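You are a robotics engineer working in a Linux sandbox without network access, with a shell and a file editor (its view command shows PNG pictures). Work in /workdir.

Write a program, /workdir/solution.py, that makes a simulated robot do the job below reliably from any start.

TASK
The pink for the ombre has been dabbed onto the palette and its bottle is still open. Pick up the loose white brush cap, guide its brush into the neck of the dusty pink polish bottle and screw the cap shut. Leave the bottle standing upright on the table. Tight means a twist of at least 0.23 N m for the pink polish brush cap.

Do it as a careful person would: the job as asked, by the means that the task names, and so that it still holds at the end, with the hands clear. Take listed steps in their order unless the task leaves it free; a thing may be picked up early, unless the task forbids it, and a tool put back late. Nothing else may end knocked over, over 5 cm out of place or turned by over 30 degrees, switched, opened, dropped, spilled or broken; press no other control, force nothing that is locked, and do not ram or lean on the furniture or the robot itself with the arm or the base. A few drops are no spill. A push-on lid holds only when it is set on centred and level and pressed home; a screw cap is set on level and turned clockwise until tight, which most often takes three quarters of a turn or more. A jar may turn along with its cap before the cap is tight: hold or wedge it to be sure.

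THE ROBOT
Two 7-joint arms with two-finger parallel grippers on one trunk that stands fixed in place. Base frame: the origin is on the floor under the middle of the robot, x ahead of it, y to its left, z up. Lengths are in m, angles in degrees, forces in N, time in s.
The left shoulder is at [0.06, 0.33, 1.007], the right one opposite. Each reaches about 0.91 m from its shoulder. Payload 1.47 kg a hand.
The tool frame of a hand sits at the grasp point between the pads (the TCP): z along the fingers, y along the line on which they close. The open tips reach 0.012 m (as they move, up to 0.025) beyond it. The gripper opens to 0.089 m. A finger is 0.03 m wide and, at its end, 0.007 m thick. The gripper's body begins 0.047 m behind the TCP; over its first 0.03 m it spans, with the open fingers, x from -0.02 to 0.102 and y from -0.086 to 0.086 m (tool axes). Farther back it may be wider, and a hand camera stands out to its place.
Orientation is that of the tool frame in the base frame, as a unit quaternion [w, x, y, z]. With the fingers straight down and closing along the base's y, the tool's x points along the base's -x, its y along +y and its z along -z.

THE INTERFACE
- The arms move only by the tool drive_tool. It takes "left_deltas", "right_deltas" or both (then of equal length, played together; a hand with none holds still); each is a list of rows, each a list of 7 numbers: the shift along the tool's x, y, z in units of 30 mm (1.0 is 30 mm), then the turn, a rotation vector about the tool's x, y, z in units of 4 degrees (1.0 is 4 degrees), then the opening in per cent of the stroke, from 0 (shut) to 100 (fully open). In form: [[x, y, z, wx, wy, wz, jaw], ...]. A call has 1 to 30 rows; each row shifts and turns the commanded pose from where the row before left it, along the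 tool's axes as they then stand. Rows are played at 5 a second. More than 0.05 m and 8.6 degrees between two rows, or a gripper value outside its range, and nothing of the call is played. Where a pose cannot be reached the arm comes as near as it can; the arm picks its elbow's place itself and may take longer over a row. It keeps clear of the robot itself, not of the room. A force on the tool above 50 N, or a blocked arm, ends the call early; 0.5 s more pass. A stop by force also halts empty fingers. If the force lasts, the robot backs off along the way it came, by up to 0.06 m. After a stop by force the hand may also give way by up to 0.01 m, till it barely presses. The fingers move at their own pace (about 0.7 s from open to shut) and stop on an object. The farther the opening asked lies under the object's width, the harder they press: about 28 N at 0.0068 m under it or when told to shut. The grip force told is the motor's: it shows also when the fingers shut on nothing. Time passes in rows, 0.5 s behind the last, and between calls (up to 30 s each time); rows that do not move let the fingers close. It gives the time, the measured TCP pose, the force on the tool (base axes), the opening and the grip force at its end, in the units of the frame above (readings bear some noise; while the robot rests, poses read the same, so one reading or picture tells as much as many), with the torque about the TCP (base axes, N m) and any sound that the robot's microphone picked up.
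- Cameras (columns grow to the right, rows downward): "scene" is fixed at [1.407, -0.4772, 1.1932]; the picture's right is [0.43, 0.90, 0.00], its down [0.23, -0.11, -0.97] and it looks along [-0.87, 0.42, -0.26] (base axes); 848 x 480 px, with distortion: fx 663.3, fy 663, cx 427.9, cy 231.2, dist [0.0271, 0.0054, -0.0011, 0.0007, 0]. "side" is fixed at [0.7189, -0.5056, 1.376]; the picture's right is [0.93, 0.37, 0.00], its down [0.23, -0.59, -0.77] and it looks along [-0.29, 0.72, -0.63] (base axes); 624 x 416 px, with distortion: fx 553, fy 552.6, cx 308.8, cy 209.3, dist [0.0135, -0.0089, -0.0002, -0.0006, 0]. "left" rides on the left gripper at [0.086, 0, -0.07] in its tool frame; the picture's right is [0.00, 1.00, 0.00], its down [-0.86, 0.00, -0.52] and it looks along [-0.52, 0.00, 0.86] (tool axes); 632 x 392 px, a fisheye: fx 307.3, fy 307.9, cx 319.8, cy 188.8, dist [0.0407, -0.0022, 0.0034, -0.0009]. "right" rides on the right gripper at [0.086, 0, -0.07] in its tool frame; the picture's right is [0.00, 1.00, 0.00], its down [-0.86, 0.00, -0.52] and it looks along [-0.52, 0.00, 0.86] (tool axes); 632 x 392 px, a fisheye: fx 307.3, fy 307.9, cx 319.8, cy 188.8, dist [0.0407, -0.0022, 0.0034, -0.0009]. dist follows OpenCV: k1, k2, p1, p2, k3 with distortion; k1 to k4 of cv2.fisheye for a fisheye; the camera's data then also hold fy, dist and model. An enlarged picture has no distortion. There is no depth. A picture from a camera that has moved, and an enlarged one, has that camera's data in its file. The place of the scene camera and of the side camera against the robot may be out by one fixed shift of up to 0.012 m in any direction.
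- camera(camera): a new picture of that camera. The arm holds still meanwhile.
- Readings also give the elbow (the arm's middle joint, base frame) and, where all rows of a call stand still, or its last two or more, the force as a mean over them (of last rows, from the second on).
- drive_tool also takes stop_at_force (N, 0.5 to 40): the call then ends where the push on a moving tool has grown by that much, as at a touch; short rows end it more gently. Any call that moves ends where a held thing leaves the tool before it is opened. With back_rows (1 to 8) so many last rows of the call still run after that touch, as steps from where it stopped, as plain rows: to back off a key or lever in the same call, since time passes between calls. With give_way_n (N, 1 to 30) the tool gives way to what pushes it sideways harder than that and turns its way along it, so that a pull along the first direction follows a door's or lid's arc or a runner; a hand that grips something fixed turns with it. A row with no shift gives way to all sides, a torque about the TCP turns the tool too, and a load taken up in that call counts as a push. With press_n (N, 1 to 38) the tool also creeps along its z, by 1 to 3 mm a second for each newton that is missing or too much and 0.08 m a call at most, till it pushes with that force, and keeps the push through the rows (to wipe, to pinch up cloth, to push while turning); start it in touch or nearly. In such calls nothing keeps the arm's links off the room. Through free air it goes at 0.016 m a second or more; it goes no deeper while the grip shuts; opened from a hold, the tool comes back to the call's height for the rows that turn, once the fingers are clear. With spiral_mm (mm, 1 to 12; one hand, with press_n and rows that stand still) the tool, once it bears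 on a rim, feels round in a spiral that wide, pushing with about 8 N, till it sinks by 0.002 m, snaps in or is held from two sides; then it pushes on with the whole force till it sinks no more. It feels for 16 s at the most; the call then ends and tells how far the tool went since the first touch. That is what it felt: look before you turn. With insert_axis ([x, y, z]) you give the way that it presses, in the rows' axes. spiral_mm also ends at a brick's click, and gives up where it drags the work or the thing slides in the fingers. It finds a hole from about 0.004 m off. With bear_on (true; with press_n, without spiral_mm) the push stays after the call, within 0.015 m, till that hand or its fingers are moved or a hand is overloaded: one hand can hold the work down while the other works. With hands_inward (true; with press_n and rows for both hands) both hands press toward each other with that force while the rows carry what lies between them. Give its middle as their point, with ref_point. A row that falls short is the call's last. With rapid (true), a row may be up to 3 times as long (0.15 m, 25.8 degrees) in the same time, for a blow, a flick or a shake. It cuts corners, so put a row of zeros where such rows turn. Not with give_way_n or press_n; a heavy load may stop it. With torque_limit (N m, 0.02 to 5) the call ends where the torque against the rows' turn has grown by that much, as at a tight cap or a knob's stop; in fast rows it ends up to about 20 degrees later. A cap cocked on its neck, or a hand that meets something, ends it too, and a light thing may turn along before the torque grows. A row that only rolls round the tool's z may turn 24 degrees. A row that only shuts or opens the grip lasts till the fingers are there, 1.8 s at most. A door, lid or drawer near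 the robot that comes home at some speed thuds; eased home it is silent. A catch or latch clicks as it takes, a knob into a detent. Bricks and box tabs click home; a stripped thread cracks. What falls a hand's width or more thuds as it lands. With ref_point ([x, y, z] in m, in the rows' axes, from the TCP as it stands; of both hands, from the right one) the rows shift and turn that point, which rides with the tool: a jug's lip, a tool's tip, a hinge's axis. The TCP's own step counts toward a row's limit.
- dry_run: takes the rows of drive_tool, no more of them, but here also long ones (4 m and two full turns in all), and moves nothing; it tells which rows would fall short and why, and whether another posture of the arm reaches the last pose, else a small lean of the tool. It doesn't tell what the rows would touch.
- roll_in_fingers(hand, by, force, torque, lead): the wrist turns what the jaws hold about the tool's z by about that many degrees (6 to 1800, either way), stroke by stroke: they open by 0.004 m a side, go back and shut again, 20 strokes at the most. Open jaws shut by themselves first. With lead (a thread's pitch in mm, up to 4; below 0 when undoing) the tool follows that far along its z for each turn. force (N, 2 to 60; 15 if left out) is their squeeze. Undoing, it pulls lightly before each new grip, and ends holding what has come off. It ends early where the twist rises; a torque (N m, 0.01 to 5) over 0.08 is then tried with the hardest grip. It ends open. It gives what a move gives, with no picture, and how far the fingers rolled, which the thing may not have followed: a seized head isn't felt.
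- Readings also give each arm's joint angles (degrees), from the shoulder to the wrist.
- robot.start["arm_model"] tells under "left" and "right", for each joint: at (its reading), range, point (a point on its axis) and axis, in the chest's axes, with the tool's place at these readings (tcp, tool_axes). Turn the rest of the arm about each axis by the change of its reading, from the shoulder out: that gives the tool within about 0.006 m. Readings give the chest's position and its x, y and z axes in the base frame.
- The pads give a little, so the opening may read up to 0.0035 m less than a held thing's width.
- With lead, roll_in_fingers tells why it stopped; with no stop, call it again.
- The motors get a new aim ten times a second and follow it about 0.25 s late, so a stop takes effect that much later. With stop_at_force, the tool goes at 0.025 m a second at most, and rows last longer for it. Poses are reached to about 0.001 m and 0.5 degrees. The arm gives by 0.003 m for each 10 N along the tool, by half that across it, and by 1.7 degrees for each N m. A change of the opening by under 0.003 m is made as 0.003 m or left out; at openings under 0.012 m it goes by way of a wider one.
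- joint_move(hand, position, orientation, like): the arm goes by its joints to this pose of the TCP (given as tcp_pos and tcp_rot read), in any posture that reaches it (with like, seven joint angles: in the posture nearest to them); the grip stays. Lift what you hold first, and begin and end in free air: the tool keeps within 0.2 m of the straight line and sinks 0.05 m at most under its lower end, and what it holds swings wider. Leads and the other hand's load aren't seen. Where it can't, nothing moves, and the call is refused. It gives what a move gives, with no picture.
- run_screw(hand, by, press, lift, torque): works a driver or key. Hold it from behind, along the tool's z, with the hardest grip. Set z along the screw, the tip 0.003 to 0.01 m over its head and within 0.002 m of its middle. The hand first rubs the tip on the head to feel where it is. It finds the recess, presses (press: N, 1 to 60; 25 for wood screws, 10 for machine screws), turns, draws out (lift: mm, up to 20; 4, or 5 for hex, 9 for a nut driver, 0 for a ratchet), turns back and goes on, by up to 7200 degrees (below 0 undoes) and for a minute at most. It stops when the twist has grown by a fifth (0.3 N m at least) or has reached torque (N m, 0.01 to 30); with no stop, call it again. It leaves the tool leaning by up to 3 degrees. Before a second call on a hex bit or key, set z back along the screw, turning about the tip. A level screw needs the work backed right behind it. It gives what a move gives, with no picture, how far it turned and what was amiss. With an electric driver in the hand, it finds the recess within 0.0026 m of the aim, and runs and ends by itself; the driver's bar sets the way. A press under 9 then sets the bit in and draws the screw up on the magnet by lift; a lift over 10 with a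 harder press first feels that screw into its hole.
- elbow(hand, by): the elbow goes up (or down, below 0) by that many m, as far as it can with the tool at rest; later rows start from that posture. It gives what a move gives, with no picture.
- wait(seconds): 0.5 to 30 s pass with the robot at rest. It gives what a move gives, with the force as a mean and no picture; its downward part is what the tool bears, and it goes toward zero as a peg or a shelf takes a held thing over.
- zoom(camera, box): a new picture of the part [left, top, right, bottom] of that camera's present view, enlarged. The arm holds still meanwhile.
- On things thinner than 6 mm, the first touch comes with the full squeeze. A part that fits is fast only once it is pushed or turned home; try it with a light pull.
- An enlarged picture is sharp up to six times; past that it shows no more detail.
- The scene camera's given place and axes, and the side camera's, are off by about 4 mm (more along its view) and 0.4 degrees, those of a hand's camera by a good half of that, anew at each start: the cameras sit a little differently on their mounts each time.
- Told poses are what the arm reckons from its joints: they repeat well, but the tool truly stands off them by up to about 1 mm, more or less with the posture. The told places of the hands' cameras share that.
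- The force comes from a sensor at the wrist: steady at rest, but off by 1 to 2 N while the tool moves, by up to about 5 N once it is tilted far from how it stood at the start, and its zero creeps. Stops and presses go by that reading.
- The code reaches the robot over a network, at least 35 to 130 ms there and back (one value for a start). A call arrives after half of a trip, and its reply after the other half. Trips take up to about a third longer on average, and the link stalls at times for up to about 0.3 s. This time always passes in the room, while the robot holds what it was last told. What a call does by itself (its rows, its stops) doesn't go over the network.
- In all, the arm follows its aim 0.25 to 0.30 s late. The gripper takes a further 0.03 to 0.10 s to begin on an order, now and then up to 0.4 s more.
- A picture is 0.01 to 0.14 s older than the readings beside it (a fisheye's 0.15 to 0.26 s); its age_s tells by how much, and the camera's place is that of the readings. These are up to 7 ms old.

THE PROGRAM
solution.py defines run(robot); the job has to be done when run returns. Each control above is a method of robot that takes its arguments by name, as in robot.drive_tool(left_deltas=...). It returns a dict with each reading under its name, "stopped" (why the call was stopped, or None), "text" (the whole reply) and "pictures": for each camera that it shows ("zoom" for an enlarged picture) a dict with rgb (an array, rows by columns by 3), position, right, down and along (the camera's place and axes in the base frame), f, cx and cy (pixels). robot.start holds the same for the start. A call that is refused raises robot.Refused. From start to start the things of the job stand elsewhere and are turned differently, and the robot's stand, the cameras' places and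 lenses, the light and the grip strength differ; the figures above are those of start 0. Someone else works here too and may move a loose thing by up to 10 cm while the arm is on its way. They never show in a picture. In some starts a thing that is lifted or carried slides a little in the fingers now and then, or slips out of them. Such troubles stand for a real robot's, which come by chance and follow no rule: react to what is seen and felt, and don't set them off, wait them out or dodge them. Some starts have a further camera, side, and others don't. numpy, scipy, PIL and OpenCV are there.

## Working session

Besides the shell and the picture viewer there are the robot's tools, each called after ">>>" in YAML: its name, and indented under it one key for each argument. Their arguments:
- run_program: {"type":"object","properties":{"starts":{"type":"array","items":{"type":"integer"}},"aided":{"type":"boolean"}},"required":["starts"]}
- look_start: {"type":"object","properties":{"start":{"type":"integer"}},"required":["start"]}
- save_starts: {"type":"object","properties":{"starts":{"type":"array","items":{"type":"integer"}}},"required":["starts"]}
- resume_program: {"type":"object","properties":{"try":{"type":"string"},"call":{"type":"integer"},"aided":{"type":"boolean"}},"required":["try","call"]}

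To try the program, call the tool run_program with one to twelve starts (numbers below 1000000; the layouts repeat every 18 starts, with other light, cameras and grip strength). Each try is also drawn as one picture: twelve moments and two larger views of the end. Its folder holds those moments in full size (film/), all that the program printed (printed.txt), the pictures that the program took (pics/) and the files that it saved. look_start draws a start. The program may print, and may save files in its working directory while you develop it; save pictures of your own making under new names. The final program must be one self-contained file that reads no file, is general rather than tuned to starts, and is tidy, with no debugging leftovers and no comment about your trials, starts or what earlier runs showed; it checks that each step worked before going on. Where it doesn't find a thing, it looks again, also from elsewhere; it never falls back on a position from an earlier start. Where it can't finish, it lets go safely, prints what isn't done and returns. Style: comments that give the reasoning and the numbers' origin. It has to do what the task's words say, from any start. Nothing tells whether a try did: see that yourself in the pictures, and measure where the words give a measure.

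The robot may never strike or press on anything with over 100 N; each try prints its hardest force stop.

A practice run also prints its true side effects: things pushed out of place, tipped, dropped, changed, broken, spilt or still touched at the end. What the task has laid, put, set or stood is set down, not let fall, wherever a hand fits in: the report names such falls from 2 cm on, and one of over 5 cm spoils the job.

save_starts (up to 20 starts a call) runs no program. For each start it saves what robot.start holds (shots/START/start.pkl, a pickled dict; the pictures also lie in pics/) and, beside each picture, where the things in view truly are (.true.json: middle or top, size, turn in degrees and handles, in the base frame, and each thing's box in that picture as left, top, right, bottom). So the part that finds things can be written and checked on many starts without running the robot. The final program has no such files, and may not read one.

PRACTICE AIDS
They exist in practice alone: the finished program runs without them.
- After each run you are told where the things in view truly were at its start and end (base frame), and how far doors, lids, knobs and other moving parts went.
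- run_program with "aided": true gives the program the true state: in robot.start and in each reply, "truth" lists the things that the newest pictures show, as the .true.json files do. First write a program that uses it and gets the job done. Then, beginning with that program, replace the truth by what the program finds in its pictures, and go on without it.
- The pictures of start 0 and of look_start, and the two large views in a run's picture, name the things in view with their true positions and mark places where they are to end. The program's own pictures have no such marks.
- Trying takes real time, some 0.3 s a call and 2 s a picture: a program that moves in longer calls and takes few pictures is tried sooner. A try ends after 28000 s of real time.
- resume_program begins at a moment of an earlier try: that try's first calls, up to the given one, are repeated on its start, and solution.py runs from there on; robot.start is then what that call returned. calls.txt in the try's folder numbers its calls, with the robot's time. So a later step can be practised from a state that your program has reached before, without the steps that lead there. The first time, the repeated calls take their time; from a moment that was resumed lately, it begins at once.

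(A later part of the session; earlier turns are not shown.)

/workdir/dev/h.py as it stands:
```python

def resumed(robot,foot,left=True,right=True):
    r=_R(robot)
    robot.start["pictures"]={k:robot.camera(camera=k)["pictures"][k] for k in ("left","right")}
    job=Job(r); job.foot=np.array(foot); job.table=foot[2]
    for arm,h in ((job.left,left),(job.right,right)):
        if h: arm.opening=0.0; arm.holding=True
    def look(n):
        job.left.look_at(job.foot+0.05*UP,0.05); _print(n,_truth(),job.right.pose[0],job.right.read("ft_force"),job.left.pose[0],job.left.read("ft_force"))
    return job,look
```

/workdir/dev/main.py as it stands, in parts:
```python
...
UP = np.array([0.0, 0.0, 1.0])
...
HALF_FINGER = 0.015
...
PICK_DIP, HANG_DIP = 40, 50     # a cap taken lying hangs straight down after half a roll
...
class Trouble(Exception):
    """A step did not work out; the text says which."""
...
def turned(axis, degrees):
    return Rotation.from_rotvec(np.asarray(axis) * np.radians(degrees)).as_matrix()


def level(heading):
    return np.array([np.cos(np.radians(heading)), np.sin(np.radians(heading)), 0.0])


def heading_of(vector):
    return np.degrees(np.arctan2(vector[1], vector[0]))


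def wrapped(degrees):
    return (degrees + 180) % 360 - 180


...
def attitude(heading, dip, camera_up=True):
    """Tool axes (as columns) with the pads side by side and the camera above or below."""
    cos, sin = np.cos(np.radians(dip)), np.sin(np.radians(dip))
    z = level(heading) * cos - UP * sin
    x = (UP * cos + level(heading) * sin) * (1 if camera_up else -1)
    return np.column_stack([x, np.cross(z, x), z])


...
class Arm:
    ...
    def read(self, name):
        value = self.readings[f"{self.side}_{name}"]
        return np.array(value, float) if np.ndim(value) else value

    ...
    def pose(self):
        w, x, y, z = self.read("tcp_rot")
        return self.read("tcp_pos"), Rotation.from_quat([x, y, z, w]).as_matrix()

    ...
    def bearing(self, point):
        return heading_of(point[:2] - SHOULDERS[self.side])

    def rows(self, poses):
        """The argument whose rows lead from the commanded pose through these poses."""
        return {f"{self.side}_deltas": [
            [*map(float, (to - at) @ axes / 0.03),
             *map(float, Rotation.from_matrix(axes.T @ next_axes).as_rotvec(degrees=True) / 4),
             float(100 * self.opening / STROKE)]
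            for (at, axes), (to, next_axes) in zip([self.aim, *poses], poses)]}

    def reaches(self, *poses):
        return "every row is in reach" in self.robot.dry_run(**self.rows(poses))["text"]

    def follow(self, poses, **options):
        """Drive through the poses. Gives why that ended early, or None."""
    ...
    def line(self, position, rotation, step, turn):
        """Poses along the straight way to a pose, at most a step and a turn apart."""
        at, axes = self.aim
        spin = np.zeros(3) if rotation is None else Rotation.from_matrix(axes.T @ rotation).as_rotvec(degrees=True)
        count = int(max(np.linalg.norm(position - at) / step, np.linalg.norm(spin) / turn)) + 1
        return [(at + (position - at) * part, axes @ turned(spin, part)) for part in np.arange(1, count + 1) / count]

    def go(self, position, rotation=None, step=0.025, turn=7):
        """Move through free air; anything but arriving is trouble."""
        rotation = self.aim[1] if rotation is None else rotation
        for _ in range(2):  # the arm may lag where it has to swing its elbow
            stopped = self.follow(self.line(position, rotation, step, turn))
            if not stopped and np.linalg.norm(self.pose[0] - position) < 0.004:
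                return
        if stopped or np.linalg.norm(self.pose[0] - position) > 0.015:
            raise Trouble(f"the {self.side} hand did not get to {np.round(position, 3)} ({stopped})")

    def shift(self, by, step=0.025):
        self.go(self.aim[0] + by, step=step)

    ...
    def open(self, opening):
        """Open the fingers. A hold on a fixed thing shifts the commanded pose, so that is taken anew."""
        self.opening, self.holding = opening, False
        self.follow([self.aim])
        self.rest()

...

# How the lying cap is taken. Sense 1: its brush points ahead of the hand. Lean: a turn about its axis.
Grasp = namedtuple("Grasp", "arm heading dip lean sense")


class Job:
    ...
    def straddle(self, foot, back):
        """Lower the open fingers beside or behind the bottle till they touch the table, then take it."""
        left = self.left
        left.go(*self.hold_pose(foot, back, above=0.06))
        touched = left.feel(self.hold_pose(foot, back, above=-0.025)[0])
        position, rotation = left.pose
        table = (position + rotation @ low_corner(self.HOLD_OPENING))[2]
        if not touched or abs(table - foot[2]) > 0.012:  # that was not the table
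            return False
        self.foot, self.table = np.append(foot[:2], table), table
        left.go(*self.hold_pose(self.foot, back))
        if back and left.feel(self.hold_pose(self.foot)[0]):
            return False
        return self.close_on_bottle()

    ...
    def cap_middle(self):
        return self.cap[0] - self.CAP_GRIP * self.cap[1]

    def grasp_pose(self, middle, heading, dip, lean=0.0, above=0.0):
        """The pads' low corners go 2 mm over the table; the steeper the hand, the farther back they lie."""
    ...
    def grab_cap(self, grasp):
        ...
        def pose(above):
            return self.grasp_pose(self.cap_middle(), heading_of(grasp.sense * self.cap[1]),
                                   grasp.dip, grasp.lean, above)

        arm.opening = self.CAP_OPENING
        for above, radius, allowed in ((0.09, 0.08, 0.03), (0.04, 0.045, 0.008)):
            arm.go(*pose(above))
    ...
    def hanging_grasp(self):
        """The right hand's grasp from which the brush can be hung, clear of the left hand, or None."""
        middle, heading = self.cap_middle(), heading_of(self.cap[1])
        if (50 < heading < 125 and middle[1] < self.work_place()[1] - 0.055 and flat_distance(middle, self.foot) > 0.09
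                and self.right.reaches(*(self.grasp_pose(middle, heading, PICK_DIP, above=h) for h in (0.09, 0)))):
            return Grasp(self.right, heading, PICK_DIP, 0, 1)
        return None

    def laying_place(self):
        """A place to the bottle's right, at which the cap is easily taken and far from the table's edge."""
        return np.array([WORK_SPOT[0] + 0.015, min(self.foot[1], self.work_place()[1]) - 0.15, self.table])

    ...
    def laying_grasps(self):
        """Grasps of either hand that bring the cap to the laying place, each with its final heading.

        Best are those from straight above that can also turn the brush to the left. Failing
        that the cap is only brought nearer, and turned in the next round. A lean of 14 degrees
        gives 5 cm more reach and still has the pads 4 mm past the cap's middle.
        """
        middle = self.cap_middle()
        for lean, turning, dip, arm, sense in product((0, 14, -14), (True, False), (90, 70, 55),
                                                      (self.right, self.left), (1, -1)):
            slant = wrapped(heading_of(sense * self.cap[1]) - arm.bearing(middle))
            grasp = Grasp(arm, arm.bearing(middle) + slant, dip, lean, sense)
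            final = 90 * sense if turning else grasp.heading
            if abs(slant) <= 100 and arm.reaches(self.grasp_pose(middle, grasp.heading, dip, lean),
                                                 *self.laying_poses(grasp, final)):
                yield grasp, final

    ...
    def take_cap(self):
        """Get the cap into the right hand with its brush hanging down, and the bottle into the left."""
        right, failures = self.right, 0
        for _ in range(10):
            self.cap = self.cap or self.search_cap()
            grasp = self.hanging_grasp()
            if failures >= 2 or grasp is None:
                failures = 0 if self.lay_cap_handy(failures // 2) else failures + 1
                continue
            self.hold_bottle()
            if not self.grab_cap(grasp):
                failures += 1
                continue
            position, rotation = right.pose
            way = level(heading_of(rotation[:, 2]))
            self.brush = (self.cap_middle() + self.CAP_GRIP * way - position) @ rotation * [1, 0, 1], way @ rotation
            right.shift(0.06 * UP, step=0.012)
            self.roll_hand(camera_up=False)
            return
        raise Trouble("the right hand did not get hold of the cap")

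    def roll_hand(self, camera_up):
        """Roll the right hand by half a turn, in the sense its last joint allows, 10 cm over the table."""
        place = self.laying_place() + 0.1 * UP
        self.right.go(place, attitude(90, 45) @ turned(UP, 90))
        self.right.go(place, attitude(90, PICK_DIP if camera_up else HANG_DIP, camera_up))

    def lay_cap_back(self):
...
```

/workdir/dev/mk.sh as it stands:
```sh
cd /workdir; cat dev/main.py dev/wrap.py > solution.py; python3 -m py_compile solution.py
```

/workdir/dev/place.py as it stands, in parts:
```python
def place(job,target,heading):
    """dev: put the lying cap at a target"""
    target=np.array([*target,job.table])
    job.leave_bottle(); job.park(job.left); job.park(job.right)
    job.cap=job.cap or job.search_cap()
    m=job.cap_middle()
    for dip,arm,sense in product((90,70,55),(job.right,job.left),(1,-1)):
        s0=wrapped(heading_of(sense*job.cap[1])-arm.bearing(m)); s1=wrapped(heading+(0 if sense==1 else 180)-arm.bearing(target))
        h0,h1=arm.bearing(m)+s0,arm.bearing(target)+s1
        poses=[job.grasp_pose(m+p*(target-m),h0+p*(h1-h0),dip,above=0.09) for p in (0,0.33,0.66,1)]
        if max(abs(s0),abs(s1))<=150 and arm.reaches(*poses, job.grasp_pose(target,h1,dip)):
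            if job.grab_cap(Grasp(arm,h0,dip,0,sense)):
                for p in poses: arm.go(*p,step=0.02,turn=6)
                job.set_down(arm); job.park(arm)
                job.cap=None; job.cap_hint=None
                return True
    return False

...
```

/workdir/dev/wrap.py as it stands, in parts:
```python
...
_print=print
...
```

```bash
cd /workdir; grep -n "right n=.*q=\[ *17[0-9]" runs/035_start110/dev.log | cut -c1-170 | head -30; grep -n -A22 "> stroke" runs/035_start110/dev.log | sed -n 24,70p | cut -c1-170
```

```text
95:  #40 t=58.6 right n=5 p=[0.6531, 0.0054, 0.9022] F=[0.3, -1.3, 0.8] w=0.023 g=27.9 q=[ 175  -61 -133   57    1   75   87]
97:  #41 t=59.5 right n=1 p=[0.6532, 0.0053, 0.9019] F=[0.6, -1.3, 0.6] w=0.023 g=27.7 q=[ 175  -61 -133   57    1   75   87]
133:  #57 t=80.0 right n=5 p=[0.6396, 0.0238, 0.8402] F=[0.7, -1.1, 1.1] w=0.0355 g=0.0 q=[ 173  -66 -130   64   -4   66   87]
134:  #58 t=80.9 right n=1 p=[0.6396, 0.0237, 0.8401] F=[0.8, -1.0, 0.9] w=0.0355 g=0.1 q=[ 173  -66 -130   64   -4   66   87]
135:  #59 t=82.0 right n=2 p=[0.6368, 0.0294, 0.8408] F=[0.8, -1.0, 0.7] w=0.0355 g=0.2 q=[ 173  -65 -130   65   -5   65   88]
136:  #60 t=83.0 right n=1 p=[0.6369, 0.0293, 0.8407] F=[1.0, -1.2, 0.9] w=0.0237 g=27.8 q=[ 173  -65 -130   65   -5   65   88]
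137:  #61 t=84.1 right n=2 p=[0.6369, 0.0294, 0.8407] F=[1.1, -1.1, 0.7] w=0.0237 g=27.7 q=[ 173  -65 -130   65   -5   65   88]
145:  #65 t=89.3 right n=3 p=[0.6275, 0.0282, 0.8404] F=[-0.8, 0.8, 0.3] w=0.0237 g=28.0 q=[ 170  -43 -136  107    6   11  124]
150:  #66 t=90.4 right n=1 p=[0.6275, 0.0282, 0.8404] F=[0.3, -0.2, 0.3] w=0.0355 g=0.0 q=[ 170  -43 -136  107    6   10  124]
151:  #67 t=91.3 right n=1 p=[0.6275, 0.0282, 0.8404] F=[0.2, -0.6, 0.4] w=0.0355 g=0.1 q=[ 170  -43 -136  107    6   10  124]
152:  #68 t=93.3 right n=7 p=[0.6376, 0.0287, 0.8403] F=[0.4, -1.1, 1.1] w=0.0355 g=0.1 q=[ 173  -65 -130   64   -5   66   87]
153:  #69 t=94.2 right n=1 p=[0.6377, 0.0289, 0.8404] F=[0.3, -1.4, 1.0] w=0.0355 g=0.0 q=[ 173  -65 -130   64   -5   65   88]
154:  #70 t=95.1 right n=1 p=[0.6368, 0.0285, 0.8405] F=[0.5, -0.9, 0.8] w=0.0355 g=0.1 q=[ 173  -66 -129   64   -5   66   88]
155:  #71 t=96.4 right n=1 p=[0.6372, 0.0285, 0.8406] F=[1.9, -1.2, 0.8] w=0.024 g=27.6 q=[ 173  -65 -129   65   -5   65   88]
156:  #72 t=97.5 right n=2 p=[0.6371, 0.0285, 0.8406] F=[2.2, -1.4, 1.0] w=0.024 g=27.7 q=[ 173  -65 -129   65   -5   65   88]
171:  #79 t=106.5 right n=6 p=[0.6372, 0.0288, 0.8402] F=[0.3, -1.0, 0.7] w=0.0358 g=0.0 q=[ 172  -66 -128   65   -7   65   89]
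172:  #80 t=107.4 right n=1 p=[0.6371, 0.029, 0.8403] F=[0.4, -1.0, 1.0] w=0.0358 g=0.1 q=[ 172  -66 -128   65   -7   65   89]
173:  #81 t=108.3 right n=1 p=[0.637, 0.029, 0.8404] F=[0.5, -0.9, 0.8] w=0.0358 g=0.1 q=[ 172  -66 -128   64   -7   66   89]
174:  #82 t=109.6 right n=1 p=[0.6371, 0.0289, 0.8404] F=[0.8, -1.0, 0.8] w=0.024 g=27.9 q=[ 172  -66 -128   64   -7   66   89]
175:  #83 t=110.7 right n=2 p=[0.6371, 0.0289, 0.8404] F=[0.5, -1.3, 0.5] w=0.024 g=27.9 q=[ 172  -66 -128   64   -7   66   89]
190:  #90 t=119.7 right n=6 p=[0.6374, 0.0281, 0.841] F=[0.9, -1.0, 1.2] w=0.0358 g=0.1 q=[ 172  -66 -128   64   -7   66   89]
191:  #91 t=120.6 right n=1 p=[0.6373, 0.0283, 0.8413] F=[0.7, -1.1, 1.1] w=0.0358 g=0.1 q=[ 172  -66 -128   64   -7   66   89]
192:  #92 t=121.4 right n=1 p=[0.6369, 0.0293, 0.8403] F=[0.6, -1.1, 0.9] w=0.0358 g=0.0 q=[ 172  -66 -128   64   -7   66   89]
193:  #93 t=122.5 right n=1 p=[0.6369, 0.0294, 0.8404] F=[0.8, -1.3, 1.0] w=0.0237 g=28.0 q=[ 172  -66 -128   64   -7   66   89]
194:  #94 t=123.6 right n=2 p=[0.6369, 0.0294, 0.8403] F=[0.8, -1.1, 1.2] w=0.0237 g=28.1 q=[ 172  -66 -128   64   -7   66   89]
209:  #101 t=132.8 right n=6 p=[0.6372, 0.0294, 0.8414] F=[0.8, -1.0, 1.2] w=0.0355 g=0.0 q=[ 172  -66 -126   65   -8   65   90]
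210:  #102 t=133.6 right n=1 p=[0.6371, 0.0294, 0.8411] F=[0.5, -1.0, 0.7] w=0.0355 g=0.0 q=[ 172  -66 -126   65   -8   65   90]
211:  #103 t=134.5 right n=1 p=[0.6367, 0.0281, 0.8403] F=[0.6, -1.2, 1.0] w=0.0355 g=0.1 q=[ 172  -66 -126   65   -9   65   90]
212:  #104 t=135.6 right n=1 p=[0.6369, 0.0282, 0.8403] F=[1.1, -0.7, 1.1] w=0.024 g=28.2 q=[ 172  -66 -126   65   -9   65   90]
213:  #105 t=136.7 right n=2 p=[0.6369, 0.0282, 0.8403] F=[1.5, -0.9, 0.7] w=0.024 g=28.2 q=[ 172  -66 -126   65   -9   65   90]
152-  #68 t=93.3 right n=7 p=[0.6376, 0.0287, 0.8403] F=[0.4, -1.1, 1.1] w=0.0355 g=0.1 q=[ 173  -65 -130   64   -5   66   87]
153-  #69 t=94.2 right n=1 p=[0.6377, 0.0289, 0.8404] F=[0.3, -1.4, 1.0] w=0.0355 g=0.0 q=[ 173  -65 -130   64   -5   65   88]
154-  #70 t=95.1 right n=1 p=[0.6368, 0.0285, 0.8405] F=[0.5, -0.9, 0.8] w=0.0355 g=0.1 q=[ 173  -66 -129   64   -5   66   88]
155-  #71 t=96.4 right n=1 p=[0.6372, 0.0285, 0.8406] F=[1.9, -1.2, 0.8] w=0.024 g=27.6 q=[ 173  -65 -129   65   -5   65   88]
156-  #72 t=97.5 right n=2 p=[0.6371, 0.0285, 0.8406] F=[2.2, -1.4, 1.0] w=0.024 g=27.7 q=[ 173  -65 -129   65   -5   65   88]
157-< grip_for_stroke 0.09818792308301749 foot [0.632  0.0401 0.7606]
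158-  #73 t=98.8 right n=3 p=[0.6347, 0.0275, 0.8407] F=[0.8, -1.7, 0.7] w=0.024 g=28.3 q=[ 167  -59 -129   80   -3   50   96]
159-PRINT twist 12 0.012 [0.7 0.3 0.3] [ 0.8 -1.7  0.7]
160-  #74 t=100.0 right n=3 p=[0.6325, 0.0273, 0.8406] F=[-0.6, -1.6, 0.8] w=0.024 g=27.8 q=[ 165  -54 -129   92    0   36  104]
161-PRINT twist 24 -0.03 [1.6 0.1 0.3] [-0.6 -1.6  0.8]
162-  #75 t=101.3 right n=3 p=[0.6301, 0.0272, 0.8404] F=[-0.9, -1.2, 0.7] w=0.024 g=28.0 q=[ 165  -49 -131  100    3   23  113]
163-PRINT twist 36 -0.002 [ 2.4 -0.1  0. ] [-0.9 -1.2  0.7]
164-  #76 t=102.6 right n=3 p=[0.6272, 0.0281, 0.8403] F=[-1.4, -0.8, 0.5] w=0.024 g=28.1 q=[ 169  -44 -135  107    6   11  124]
165-PRINT twist 48 -0.027 [1.9 0.  0.9] [-1.4 -0.8  0.5]
166-< stroke (48, np.float64(-0.027095836087857317), False) foot [0.632  0.0401 0.7606]
167:> stroke [0.6316 0.0395 0.8155]
168-> grip_for_stroke [0.6316 0.0395 0.8155]
169-  #77 t=103.7 right n=1 p=[0.6279, 0.0282, 0.8409] F=[0.1, -0.4, 0.6] w=0.0358 g=0.1 q=[ 169  -44 -135  107    6   11  124]
170-  #78 t=104.6 right n=1 p=[0.6279, 0.0282, 0.8409] F=[0.5, -0.6, 0.6] w=0.0358 g=0.0 q=[ 169  -44 -135  107    6   11  124]
171-  #79 t=106.5 right n=6 p=[0.6372, 0.0288, 0.8402] F=[0.3, -1.0, 0.7] w=0.0358 g=0.0 q=[ 172  -66 -128   65   -7   65   89]
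172-  #80 t=107.4 right n=1 p=[0.6371, 0.029, 0.8403] F=[0.4, -1.0, 1.0] w=0.0358 g=0.1 q=[ 172  -66 -128   65   -7   65   89]
173-  #81 t=108.3 right n=1 p=[0.637, 0.029, 0.8404] F=[0.5, -0.9, 0.8] w=0.0358 g=0.1 q=[ 172  -66 -128   64   -7   66   89]
174-  #82 t=109.6 right n=1 p=[0.6371, 0.0289, 0.8404] F=[0.8, -1.0, 0.8] w=0.024 g=27.9 q=[ 172  -66 -128   64   -7   66   89]
175-  #83 t=110.7 right n=2 p=[0.6371, 0.0289, 0.8404] F=[0.5, -1.3, 0.5] w=0.024 g=27.9 q=[ 172  -66 -128   64   -7   66   89]
176-< grip_for_stroke 0.064785269964993 foot [0.632  0.0401 0.7606]
177-  #84 t=112.0 right n=3 p=[0.6349, 0.0279, 0.8402] F=[-0.3, -1.3, 1.0] w=0.024 g=27.9 q=[ 168  -60 -129   79   -3   50   96]
178-PRINT twist 12 0.01 [1.3 0.1 0.4] [-0.3 -1.3  1. ]
179-  #85 t=113.3 right n=3 p=[0.632, 0.0272, 0.84] F=[0.2, -0.8, 0.4] w=0.024 g=27.9 q=[ 165  -54 -129   91    0   36  104]
180-PRINT twist 24 0.016 [ 1.3 -0.4  0.4] [ 0.2 -0.8  0.4]
181-  #86 t=114.5 right n=3 p=[0.6297, 0.0278, 0.8401] F=[-1.0, -0.9, 0.6] w=0.024 g=28.0 q=[ 165  -49 -131  100    3   23  114]
182-PRINT twist 36 0.052 [ 1.8 -0.4  0.6] [-1.  -0.9  0.6]
183-  #87 t=115.8 right n=3 p=[0.6274, 0.0278, 0.84] F=[-1.6, -0.2, 0.4] w=0.024 g=27.7 q=[ 169  -44 -135  107    6   12  123]
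184-PRINT twist 48 0.024 [ 2.6 -1.1  0.2] [-1.6 -0.2  0.4]
185-< stroke (48, np.float64(0.024249823991928363), False) foot [0.632  0.0401 0.7606]
186:> stroke [0.6316 0.0395 0.8155]
187-> grip_for_stroke [0.6316 0.0395 0.8155]
188-  #88 t=116.9 right n=1 p=[0.6274, 0.0278, 0.84] F=[0.0, -0.5, 0.4] w=0.0358 g=0.1 q=[ 169  -44 -135  107    6   11  124]
189-  #89 t=117.8 right n=1 p=[0.6273, 0.0279, 0.8399] F=[0.2, -0.1, 0.7] w=0.0358 g=0.1 q=[ 169  -44 -135  107    6   11  124]
190-  #90 t=119.7 right n=6 p=[0.6374, 0.0281, 0.841] F=[0.9, -1.0, 1.2] w=0.0358 g=0.1 q=[ 172  -66 -128   64   -7   66   89]
191-  #91 t=120.6 right n=1 p=[0.6373, 0.0283, 0.8413] F=[0.7, -1.1, 1.1] w=0.0358 g=0.1 q=[ 172  -66 -128   64   -7   66   89]
192-  #92 t=121.4 right n=1 p=[0.6369, 0.0293, 0.8403] F=[0.6, -1.1, 0.9] w=0.0358 g=0.0 q=[ 172  -66 -128   64   -7   66   89]
193-  #93 t=122.5 right n=1 p=[0.6369, 0.0294, 0.8404] F=[0.8, -1.3, 1.0] w=0.0237 g=28.0 q=[ 172  -66 -128   64   -7   66   89]
194-  #94 t=123.6 right n=2 p=[0.6369, 0.0294, 0.8403] F=[0.8, -1.1, 1.2] w=0.0237 g=28.1 q=[ 172  -66 -128   64   -7   66   89]
195-< grip_for_stroke 0.0665853639911322 foot [0.632  0.0401 0.7606]
196-  #95 t=124.9 right n=3 p=[0.6348, 0.0283, 0.8402] F=[-0.5, -1.0, 1.0] w=0.0237 g=28.0 q=[ 167  -60 -127   80   -5   50   97]
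197-PRINT twist 12 0.02 [ 1.6 -0.1  0.1] [-0.5 -1.   1. ]
198-  #96 t=126.2 right n=3 p=[0.6325, 0.0282, 0.8399] F=[-0.6, -0.8, 1.0] w=0.0237 g=27.9 q=[ 164  -55 -128   91   -2   36  106]
```

```bash
cd /workdir; cp dev/main.py dev/main_035.py; python3 - <<'E'
p='dev/main.py'; s=open(p).read()
def rep(a,b):
    global s
    assert s.count(a)==1,(a,s.count(a)); s=s.replace(a,b)
rep('''        return "every row is in reach" in self.robot.dry_run(**self.rows(poses))["text"]
''','''        """Whether the poses are in reach with 12 mm to spare; a dry run lets 7 mm short pass."""
        farther = [(position + 0.012 * level(self.bearing(position)), rotation) for position, rotation in poses]
        return "every row is in reach" in self.robot.dry_run(**self.rows(farther))["text"]
''')
rep('''        for _ in range(2):  # the arm may lag where it has to swing its elbow
            stopped = self.follow(self.line(position, rotation, step, turn))
            if not stopped and np.linalg.norm(self.pose[0] - position) < 0.004:
                return
        if stopped or np.linalg.norm(self.pose[0] - position) > 0.015:
            raise Trouble(f"the {self.side} hand did not get to {np.round(position, 3)} ({stopped})")
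''','''        for attempt in range(3):
            # The second try only waits, as the arm lags where it has to swing its elbow. A miss
            # that lasts means that the commanded pose is not where it was thought to be.
            if attempt == 2:
                self.aim = self.pose
            stopped = self.follow(self.line(position, rotation, step, turn))
            if stopped:
                raise Trouble(f"the {self.side} hand was stopped on its way ({stopped})")
            if np.linalg.norm(self.pose[0] - position) < 0.004:
                return
        if np.linalg.norm(self.pose[0] - position) > 0.015:
            raise Trouble(f"the {self.side} hand did not get to {np.round(position, 3)}")
''')
rep('''        if not touched or abs(table - foot[2]) > 0.012:  # that was not the table
''','''        # Mirroring glass looks slim, so the foot is seen up to 15 mm too low; the lying cap is 24 mm high.
        if not touched or abs(table - foot[2]) > 0.02:
''')
rep('''# How the lying cap is taken. Sense 1: its brush points ahead of the hand. Lean: a turn about its axis.
Grasp = namedtuple("Grasp", "arm heading dip lean sense")
''','''# How the lying cap is taken. Sense 1: its brush points ahead of the hand. Lean: a turn of the hand
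# about the cap's axis. Skew: its heading less that axis's; the shutting pads turn the cap in line.
Grasp = namedtuple("Grasp", "arm heading dip sense lean skew", defaults=(1, 0, 0))
''')
rep('''            return self.grasp_pose(self.cap_middle(), heading_of(grasp.sense * self.cap[1]),
                                   grasp.dip, grasp.lean, above)

        arm.opening = self.CAP_OPENING
''','''            return self.grasp_pose(self.cap_middle(), heading_of(grasp.sense * self.cap[1]) + grasp.skew,
                                   grasp.dip, grasp.lean, above)

        arm.opening = self.CAP_OPENING + 2 * HALF_FINGER * abs(np.sin(np.radians(grasp.skew)))
''')
rep('''Grasp(self.right, heading, PICK_DIP, 0, 1)''','''Grasp(self.right, heading, PICK_DIP)''')
rep('''        that the cap is only brought nearer, and turned in the next round. A lean of 14 degrees
        gives 5 cm more reach and still has the pads 4 mm past the cap's middle.
        """
        middle = self.cap_middle()
        for lean, turning, dip, arm, sense in product((0, 14, -14), (True, False), (90, 70, 55),
                                                      (self.right, self.left), (1, -1)):
            slant = wrapped(heading_of(sense * self.cap[1]) - arm.bearing(middle))
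            grasp = Grasp(arm, arm.bearing(middle) + slant, dip, lean, sense)
''','''        that the cap is only brought nearer, and turned in the next round. A lean of 14 degrees
        gives 5 cm more reach and still has the pads 4 mm past the cap's middle; a skew of 25
        gives another 6 cm. Both bring the wrist nearer to the shoulder.
        """
        middle = self.cap_middle()
        for (lean, skew), turning, dip, arm, sense in product(((0, 0), (14, 0), (14, 25)), (True, False),
                                                              (90, 70, 55, 40), (self.right, self.left), (1, -1)):
            slant = wrapped(heading_of(sense * self.cap[1]) - arm.bearing(middle))
            lean, skew = -np.sign(slant) * lean, -np.clip(slant, -skew, skew)
            grasp = Grasp(arm, arm.bearing(middle) + slant + skew, dip, sense, lean, skew)
''')
rep('''            right.shift(0.06 * UP, step=0.012)
''','''            right.shift(0.035 * UP, step=0.012)
''')
rep('''        """Roll the right hand by half a turn, in the sense its last joint allows, 10 cm over the table."""
        place = self.laying_place() + 0.1 * UP
        self.right.go(place, attitude(90, 45) @ turned(UP, 90))
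        self.right.go(place, attitude(90, PICK_DIP if camera_up else HANG_DIP, camera_up))
''','''        """Roll the right hand by half a turn, in the sense its last joint allows.

        It stays so low that brush and gripper clear the table by 25 mm: a cap that falls rolls on.
        """
        place = self.laying_place()
        self.right.go(place + 0.07 * UP, attitude(90, 45) @ turned(UP, 90))
        self.right.go(place + 0.1 * UP, attitude(90, PICK_DIP if camera_up else HANG_DIP, camera_up))
''')
open(p,'w').write(s)
E
sed -i 's/Grasp(arm,h0,dip,0,sense)/Grasp(arm,h0,dip,sense)/' dev/place.py
sh dev/mk.sh
```

```text
(no output)
```

>>> run_program:
  starts: [104,111]

```text
start 104: the program ran to its end; ended at 225 s after 192 calls; force stops 0; side effects: none; picture: runs/036_start104/film.png
truly, at the start (base frame, m): pink polish bottle middle [0.669, 0.042, 0.787], turned -155.0 degrees
truly, at the end (base frame, m): pink polish bottle middle [0.669, 0.043, 0.787], turned -150.0 degrees; pink polish brush cap middle [0.669, 0.043, 0.803], turned 10.0 degrees; ombre sponge middle [0.82, -0.125, 0.768]; acrylic palette middle [0.85, 0.004, 0.764], turned -82.0 degrees; red nail tip middle [0.825, 0.294, 0.79], turned -170.0 degrees; tip stand middle [0.83, 0.295, 0.775], turned -170.0 degrees; top gel brush cap middle [0.975, -0.105, 0.803], turned -82.0 degrees; filter drawer middle [0.908, -0.32, 0.802], slid to -0.0 (shut 0.0, open 0.132); top gel bottle middle [0.975, -0.105, 0.787], turned -82.0 degrees; pleated filter middle [0.923, -0.32, 0.806], turned -90.0 degrees; dotting tool middle [0.773, 0.44, 0.764], turned 179.0 degrees; bare nail tip middle [0.895, 0.3, 0.79], turned 175.0 degrees; liner brush middle [0.79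, 0.445, 0.764], turned -178.0 degrees; dust collector middle [0.935, -0.32, 0.793], turned -90.0 degrees; tip stand middle [0.9, 0.3, 0.775], turned 175.0 degrees; pump head middle [1.035, -0.155, 0.807], turned -90.0 degrees
truly, parts that move: filter drawer slides from 0 (shut) to 132 (open) mm: -0 at the start, -0 to -0 on the way, -0 at the end; pump dish slides from 0 (shut) to 6 (open) mm: -0 at the start, -0 to -0 on the way, -0 at the end
Done: the cap is tight and the bottle stands upright.

start 111: the program ran to its end; ended at 233 s after 199 calls; force stops 0; side effects: none; picture: runs/036_start111/film.png
truly, at the start (base frame, m): pink polish bottle middle [0.695, 0.074, 0.787], turned -100.0 degrees; pink polish brush cap middle [0.71, -0.115, 0.772], turned 90.0 degrees; ombre sponge middle [0.77, -0.125, 0.768]
truly, at the end (base frame, m): pink polish bottle middle [0.697, 0.077, 0.787], turned -105.0 degrees; ombre sponge middle [0.77, -0.125, 0.768]; pink polish brush cap middle [0.697, 0.077, 0.803], turned 1.0 degrees; acrylic palette middle [0.8, 0.004, 0.764], turned -82.0 degrees; red nail tip middle [0.775, 0.294, 0.79], turned -170.0 degrees; tip stand middle [0.78, 0.295, 0.775], turned -170.0 degrees; top gel brush cap middle [0.925, -0.105, 0.803], turned -82.0 degrees; bare nail tip middle [0.845, 0.3, 0.79], turned 175.0 degrees; top gel bottle middle [0.925, -0.105, 0.787], turned -82.0 degrees; filter drawer middle [0.858, -0.32, 0.802], slid to -0.0 (shut 0.0, open 0.132); dotting tool middle [0.723, 0.44, 0.764], turned 179.0 degrees; tip stand middle [0.85, 0.3, 0.775], turned 175.0 degrees; pleated filter middle [0.873, -0.32, 0.806], turned -90.0 degrees; liner brush middle [0.74, 0.445, 0.764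], turned -178.0 degrees; base gel brush cap middle [0.975, -0.035, 0.803], turned -102.0 degrees; dust collector middle [0.885, -0.32, 0.793], turned -90.0 degrees
truly, parts that move: filter drawer slides from 0 (shut) to 132 (open) mm: -0 at the start, -0 to -0 on the way, -0 at the end; sanding band turns from 0 (shut) to 360 (open) degrees: -0 at the start, -0 to -0 on the way, -0 at the end; file speed ring turns from 0 (shut) to 120 (open) degrees: 60 at the start, 60 to 60 on the way, 60 at the end; pump dish slides from 0 (shut) to 6 (open) mm: -0 at the start, -0 to -0 on the way, -0 at the end
Done: the cap is tight and the bottle stands upright.
```

```bash
cd /workdir; python3 dev/sum.py 036; grep -n "grab_cap\|TROUBLE\|lying_cap_in -> (" runs/036_start104/dev.log | cut -c1-170; grep -n -A8 "< grab_cap True" runs/036_start104/dev.log | cut -c1-170
```

```text
036_start104 t=224.8 g=28 carry_bottle=2
    misfit [1.0, 1.0, 1.1] depth [(0.5, 7.3)] went [[-1.0, 1.7, -6.4]] Frange [3.1 3.4 1. ] early max 0.06 peak 0.328 ['450 0.3275448636993071 2'] [] []
036_start111 t=233.0 g=26 carry_bottle=2
    misfit [0.4, 0.7, 1.1] depth [(2.9, 9.1)] went [[-0.3, 1.1, -6.3]] Frange [3.7 3.2 0.6] early max 0.08 peak 0.427 ['465 0.42699050015488876 2'] [] []
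54:lying_cap_in -> (array([ 0.7638, -0.0822,  0.7707]), array([0.0146, 0.9999, 0.    ]))
61:> grab_cap ('right', np.float64(89.16529409492367), 40, 1, 0, 0)
64:lying_cap_in -> (array([ 0.7628, -0.0834,  0.7707]), array([-0.0098,  1.    ,  0.    ]))
67:lying_cap_in -> (array([ 0.7622, -0.082 ,  0.7707]), array([-0.0064,  1.    ,  0.    ]))
72:< grab_cap True foot [0.6306 0.0392 0.7589]
72:< grab_cap True foot [0.6306 0.0392 0.7589]
73-  #32 t=42.6 right n=3 p=[0.7629, -0.1455, 0.8241] F=[0.8, 1.2, -1.0] w=0.0232 g=28.4 q=[  15   71  -36   47   84   87 -114]
74-> roll_hand
75-  #33 t=45.9 right n=13 p=[0.6446, -0.1111, 0.8297] F=[1.0, 0.7, -1.3] w=0.0232 g=28.2 q=[ 40  47 -44  94  82  77 -36]
76-  #34 t=49.1 right n=13 p=[0.645, -0.1118, 0.8598] F=[0.7, 0.5, -0.9] w=0.0232 g=27.5 q=[ 45  45 -50  93  78  78  58]
77-< roll_hand None foot [0.6306 0.0392 0.7589]
78-< take_cap None foot [0.6306 0.0392 0.7589]
79-> find_mouth
80-  #35 zoom left 
```

View /workdir/runs/036_start104/film.png

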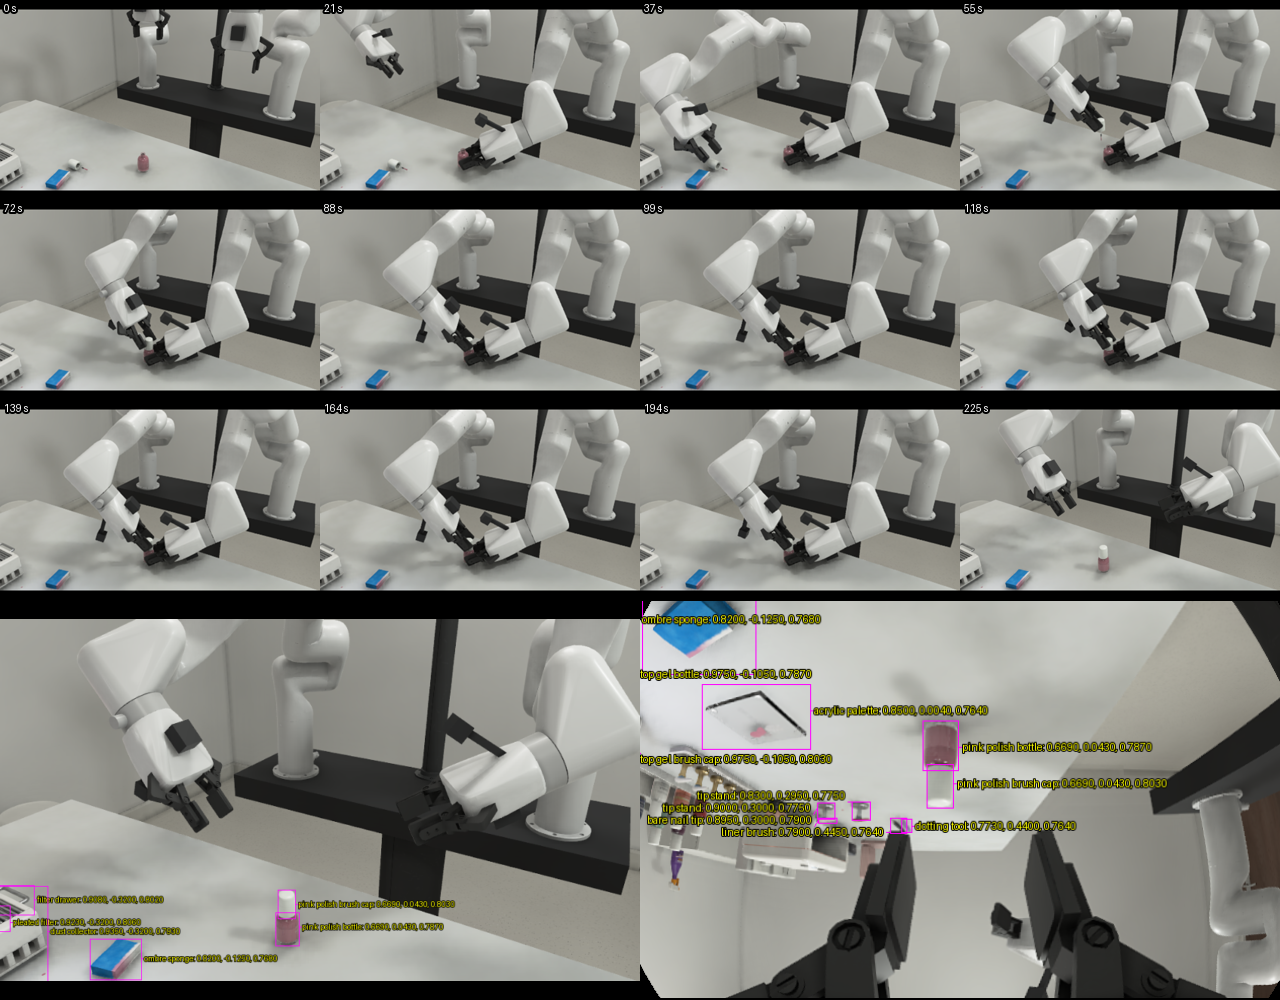

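```bash
cd /workdir; sed -n 30,46p runs/035_start104/calls.txt; cat > dev/t2.py <<'E'

def run(robot):
    job,look=resumed(robot,[0.6314,0.0388,0.7587],True,False)
    try:
        job.take_cap()
        _print('taken',job.right.pose[0])
    except Trouble as e: _print('TROUBLE',e)
E
cat dev/main.py dev/wrap.py dev/h.py dev/place.py dev/t2.py > solution.py
```

```text
30 39.5 s drive_tool
31 40.5 s drive_tool
32 41.5 s drive_tool
33 43.3 s drive_tool
34 44.7 s drive_tool
35 47.5 s drive_tool
36 47.5 s zoom
37 47.7 s dry_run
38 48.7 s drive_tool
39 49.5 s drive_tool
40 51.3 s drive_tool
41 53.7 s drive_tool
42 55.6 s drive_tool
43 56.4 s drive_tool
44 56.4 s dry_run
45 56.5 s dry_run
46 56.6 s dry_run
```

>>> resume_program:
  try: "035_start104"
  call: 35

```text
start 104: the program ran to its end; ended at 119 s after 87 calls; force stops 0; side effects: pink polish is still touched; pink polish/cap is still touched; picture: runs/037_start104/film.png
truly, at the start (base frame, m): pink polish bottle middle [0.669, 0.042, 0.787], turned -155.0 degrees
truly, at the end (base frame, m): pink polish bottle middle [0.632, 0.036, 0.788], turned -156.0 degrees; pink polish brush cap middle [0.645, -0.096, 0.824], turned 179.0 degrees; ombre sponge middle [0.82, -0.125, 0.768]; acrylic palette middle [0.853, 0.005, 0.764], turned -78.0 degrees; tip stand middle [0.83, 0.295, 0.775], turned -170.0 degrees; top gel brush cap middle [0.975, -0.105, 0.803], turned -82.0 degrees; top gel bottle middle [0.975, -0.105, 0.787], turned -82.0 degrees; filter drawer middle [0.908, -0.32, 0.802], slid to -0.0 (shut 0.0, open 0.132); pleated filter middle [0.923, -0.32, 0.806], turned -90.0 degrees; bare nail tip middle [0.895, 0.3, 0.79], turned 175.0 degrees; tip stand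 middle [0.9, 0.3, 0.775], turned 175.0 degrees; dust collector middle [0.935, -0.32, 0.793], turned -90.0 degrees; base gel brush cap middle [1.025, -0.035, 0.803], turned -102.0 degrees; bare nail tip middle [1.013, 0.067, 0.801], turned 175.0 degrees; pump dish middle [1.035, -0.155, 0.856], slid to -0.0 (shut 0.0, open 0.006); pump head middle [1.035, -0.155, 0.807], turned -90.0 degrees
truly, parts that move: filter drawer slides from 0 (shut) to 132 (open) mm: -0 at the start, -0 to -0 on the way, -0 at the end; pump dish slides from 0 (shut) to 6 (open) mm: -0 at the start, -0 to -0 on the way, -0 at the end; collector fan turns from 0 (shut) to 360 (open) degrees: 0 at the start, 0 to 0 on the way, 0 at the end
taken [ 0.645  -0.1122  0.8579]
```

```bash
cd /workdir; grep -v "would fall short" runs/037_start104/dev.log | cut -c1-190 | sed -n 15,100p
```

```text
  #5 t=52.4 left n=6 p=[0.5971, 0.0912, 0.805] F=[0.1, 0.1, -0.4] w=0.0601 g=0.1 q=[  32   30  -20  125  124   54 -149]
  #6 t=54.8 left n=8 p=[0.5375, 0.1835, 0.9444] F=[0.7, 0.1, -0.8] w=0.0601 g=0.1 q=[  28   -3  -27  142   98   48 -134]
< leave_bottle None foot [0.6314 0.0388 0.7587]
> park left
  #7 t=57.4 left n=6 p=[0.5604, 0.3198, 0.9698] F=[0.1, 0.3, 0.0] w=0.036 g=0.1 q=[  18    0  -34  128   62   57 -114]
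< park None foot [0.6314 0.0388 0.7587]
> park right
  #8 t=58.2 right n=1 p=[0.5604, -0.3206, 0.9705] F=[0.9, 1.3, -0.9] w=0.036 g=0.1 q=[  25   24  -53  103   60   96 -133]
< park None foot [0.6314 0.0388 0.7587]
  #8 dry_run 'every row is in reach'
> grab_cap ('right', np.float64(71.48427322745204), 70, 1, np.float64(-14.0), np.float64(-25.0))
  #9 t=64.4 right n=15 p=[0.8045, -0.059, 0.8832] F=[0.1, -0.6, -0.5] w=0.0487 g=0.1 q=[ 37  67 -49  47  60  61 -76]
  #10 zoom right 
lying_cap_in -> (array([ 0.8017, -0.0032,  0.7705]), array([-0.1676,  0.9859,  0.    ]))
  #11 t=65.8 right n=3 p=[0.8046, -0.0591, 0.8336] F=[0.2, -0.6, -0.5] w=0.0487 g=0.0 q=[ 37  72 -49  46  64  58 -81]
  #12 zoom right 
lying_cap_in -> (array([ 0.8017, -0.0043,  0.7705]), array([-0.167 ,  0.9859, -0.    ]))
  #13 t=66.7 right n=1 p=[0.8043, -0.0603, 0.8234] F=[0.6, 0.0, -0.8] w=0.0487 g=0.0 q=[ 37  72 -48  48  64  57 -82]
  #14 t=68.9 right n=8 p=[0.8041, -0.0598, 0.7937] F=[0.3, -0.2, -0.2] w=0.0487 g=0.0 q=[ 36  74 -46  47  65  55 -83]
  #15 t=70.1 right n=1 p=[0.8042, -0.0601, 0.7936] F=[0.1, -0.2, -0.5] w=0.0239 g=28.3 q=[ 36  74 -46  47  65  55 -83]
  #16 t=71.2 right n=2 p=[0.8042, -0.0601, 0.7936] F=[0.4, -0.3, -0.5] w=0.0239 g=28.4 q=[ 36  74 -46  47  65  55 -83]
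< grab_cap True foot [0.6314 0.0388 0.7587]
  #17 t=72.6 right n=4 p=[0.8051, -0.0605, 0.8637] F=[0.1, -0.2, -1.0] w=0.0236 g=27.8 q=[ 37  68 -48  47  61  59 -77]
  #18 t=74.2 right n=5 p=[0.7251, -0.0877, 0.8611] F=[0.4, 0.1, -0.1] w=0.0236 g=28.2 q=[ 46  54 -48  74  62  63 -95]
  #19 t=75.8 right n=5 p=[0.6445, -0.1139, 0.8586] F=[0.6, 0.5, -0.2] w=0.0236 g=27.4 q=[  51   44  -50   90   58   68 -106]
> set_down right
  #20 t=80.2 right n=21 p=[0.6447, -0.1147, 0.795] F=[0.3, 0.2, 0.1] w=0.0236 g=27.7 q=[  49   50  -46   91   63   63 -111] stopped in row 19 (right hand): the force on the tool changed by a
  #21 t=81.2 right n=5 p=[0.6447, -0.1147, 0.795] F=[0.4, 0.4, 0.0] w=0.0236 g=27.4 q=[  49   49  -46   91   62   63 -111] stopped in row 2 (right hand): the force on the tool changed by as 
  #22 t=82.2 right n=1 p=[0.6447, -0.1147, 0.7949] F=[0.4, 0.4, -0.1] w=0.036 g=0.1 q=[  49   49  -46   91   62   63 -111]
  #23 t=83.1 right n=1 p=[0.6447, -0.1146, 0.795] F=[0.4, 0.4, 0.0] w=0.036 g=0.1 q=[  49   49  -46   91   62   63 -111]
  #24 t=84.5 right n=4 p=[0.6445, -0.114, 0.8949] F=[0.8, 0.6, -0.2] w=0.036 g=0.2 q=[  52   41  -52   88   55   71 -104]
< set_down None foot [0.6314 0.0388 0.7587]
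> park right
  #25 t=87.1 right n=10 p=[0.5604, -0.3192, 0.9698] F=[1.1, 1.6, -1.2] w=0.036 g=0.1 q=[  27   25  -55  104   61   96 -133]
< park None foot [0.6314 0.0388 0.7587]
< lay_cap_handy True foot [0.6314 0.0388 0.7587]
> hanging_grasp
  #25 dry_run 'every row is in reach'
< hanging_grasp Grasp(arm=<<run_path>.Arm object at 0x7f5701fb1450>, heading=np.float64(90.0), dip=40, sense=1, lean=0, skew=0) foot [0.6314 0.0388 0.7587]
> hold_bottle
> take_bottle
> park right
  #26 t=88.0 right n=1 p=[0.5606, -0.3197, 0.97] F=[1.0, 1.2, -1.2] w=0.036 g=0.1 q=[  27   25  -55  104   61   96 -133]
< park None foot [0.6314 0.0388 0.7587]
  #27 t=91.2 left n=9 p=[0.5767, 0.126, 0.9152] F=[0.1, 0.5, -0.2] w=0.0601 g=0.1 q=[  29    9  -20  133  109   46 -137]
> see_bottle 0.13
  #28 zoom left 
< see_bottle [0.6311 0.0402 0.7587] foot [0.6314 0.0388 0.7587]
  #29 t=92.7 left n=4 p=[0.6146, 0.0678, 0.85] F=[0.3, 0.5, -0.3] w=0.0601 g=0.0 q=[  31   26  -16  121  120   47 -143]
> see_bottle 0.045
  #30 zoom left 
< see_bottle [0.631  0.0405 0.7587] foot [0.6311 0.0402 0.7587]
> straddle [0.631  0.0405 0.7587] 0.0
  #31 t=93.6 left n=1 p=[0.6252, 0.0518, 0.8455] F=[0.0, 0.3, -0.6] w=0.0601 g=0.0 q=[  31   28  -15  118  122   46 -143]
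  #32 t=97.9 left n=22 p=[0.625, 0.0518, 0.7812] F=[0.7, 0.4, 0.2] w=0.0601 g=0.2 q=[  31   38  -16  115  128   51 -149] stopped in row 19 (left hand): the force on the tool changed by as mu
  #33 t=98.7 left n=1 p=[0.6236, 0.0513, 0.7854] F=[0.4, 0.3, -0.5] w=0.0601 g=0.0 q=[  32   37  -16  116  128   52 -150]
> close_on_bottle
> see_bottle 0.04
  #34 zoom left 
< see_bottle [0.631  0.0394 0.7588] foot [0.631  0.0405 0.7588]
  #35 t=99.7 left n=1 p=[0.6234, 0.0498, 0.7852] F=[0.4, 0.6, -0.3] w=0.0601 g=0.0 q=[  32   37  -16  116  128   52 -150]
  #36 t=100.9 left n=1 p=[0.6234, 0.0498, 0.7853] F=[0.3, 0.2, -0.6] w=0.0329 g=28.0 q=[  32   37  -16  116  128   52 -150]
  #37 t=101.9 left n=2 p=[0.6234, 0.0498, 0.7853] F=[0.3, 0.3, -0.3] w=0.0329 g=28.0 q=[  32   37  -16  116  128   52 -150]
< close_on_bottle True foot [0.63   0.0397 0.7588]
< straddle True foot [0.63   0.0397 0.7588]
< take_bottle None foot [0.63   0.0397 0.7588]
< hold_bottle None foot [0.63   0.0397 0.7588]
> grab_cap ('right', np.float64(90.0), 40, 1, 0, 0)
  #38 t=104.5 right n=10 p=[0.6447, -0.119, 0.8766] F=[0.9, 1.0, -0.8] w=0.036 g=0.1 q=[  36   42  -42   94   79   80 -125]
  #39 zoom right 
lying_cap_in -> (array([ 0.6499, -0.061 ,  0.7706]), array([ 0.0122,  0.9999, -0.    ]))
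  #40 t=105.9 right n=3 p=[0.6485, -0.1246, 0.826] F=[0.7, 1.0, -1.2] w=0.036 g=0.0 q=[  33   46  -38   93   82   78 -129]
  #41 zoom right 
lying_cap_in -> (array([ 0.6495, -0.0618,  0.7706]), array([ 0.0138,  0.9999, -0.    ]))
  #42 t=106.8 right n=1 p=[0.6485, -0.126, 0.8169] F=[0.8, 1.3, -0.8] w=0.036 g=0.0 q=[  33   47  -38   93   83   78 -130]
  #43 t=109.0 right n=8 p=[0.6485, -0.1258, 0.7873] F=[0.8, 1.2, -0.7] w=0.036 g=0.0 q=[  32   51  -37   92   85   77 -132]
  #44 t=110.0 right n=1 p=[0.6485, -0.1258, 0.7877] F=[0.5, 1.1, 1.2] w=0.0232 g=27.8 q=[  32   51  -37   92   85   77 -132]
  #45 t=111.0 right n=2 p=[0.6485, -0.1258, 0.7877] F=[0.5, 1.3, 1.4] w=0.0232 g=27.7 q=[  32   51  -37   92   85   77 -132]
< grab_cap True foot [0.63   0.0397 0.7588]
  #46 t=112.2 right n=3 p=[0.6481, -0.1258, 0.8216] F=[0.6, 1.2, -1.2] w=0.0232 g=28.1 q=[  33   47  -38   93   82   78 -130]
> roll_hand
  #47 t=115.5 right n=13 p=[0.6442, -0.111, 0.8266] F=[0.7, 1.4, -1.2] w=0.0232 g=27.5 q=[ 39  46 -42  94  81  76 -36]
  #48 t=118.7 right n=13 p=[0.645, -0.1122, 0.8579] F=[0.3, 0.7, -0.9] w=0.0232 g=27.4 q=[ 45  45 -49  93  77  77  59]
< roll_hand None foot [0.63   0.0397 0.7588]
< take_cap None foot [0.63   0.0397 0.7588]
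```

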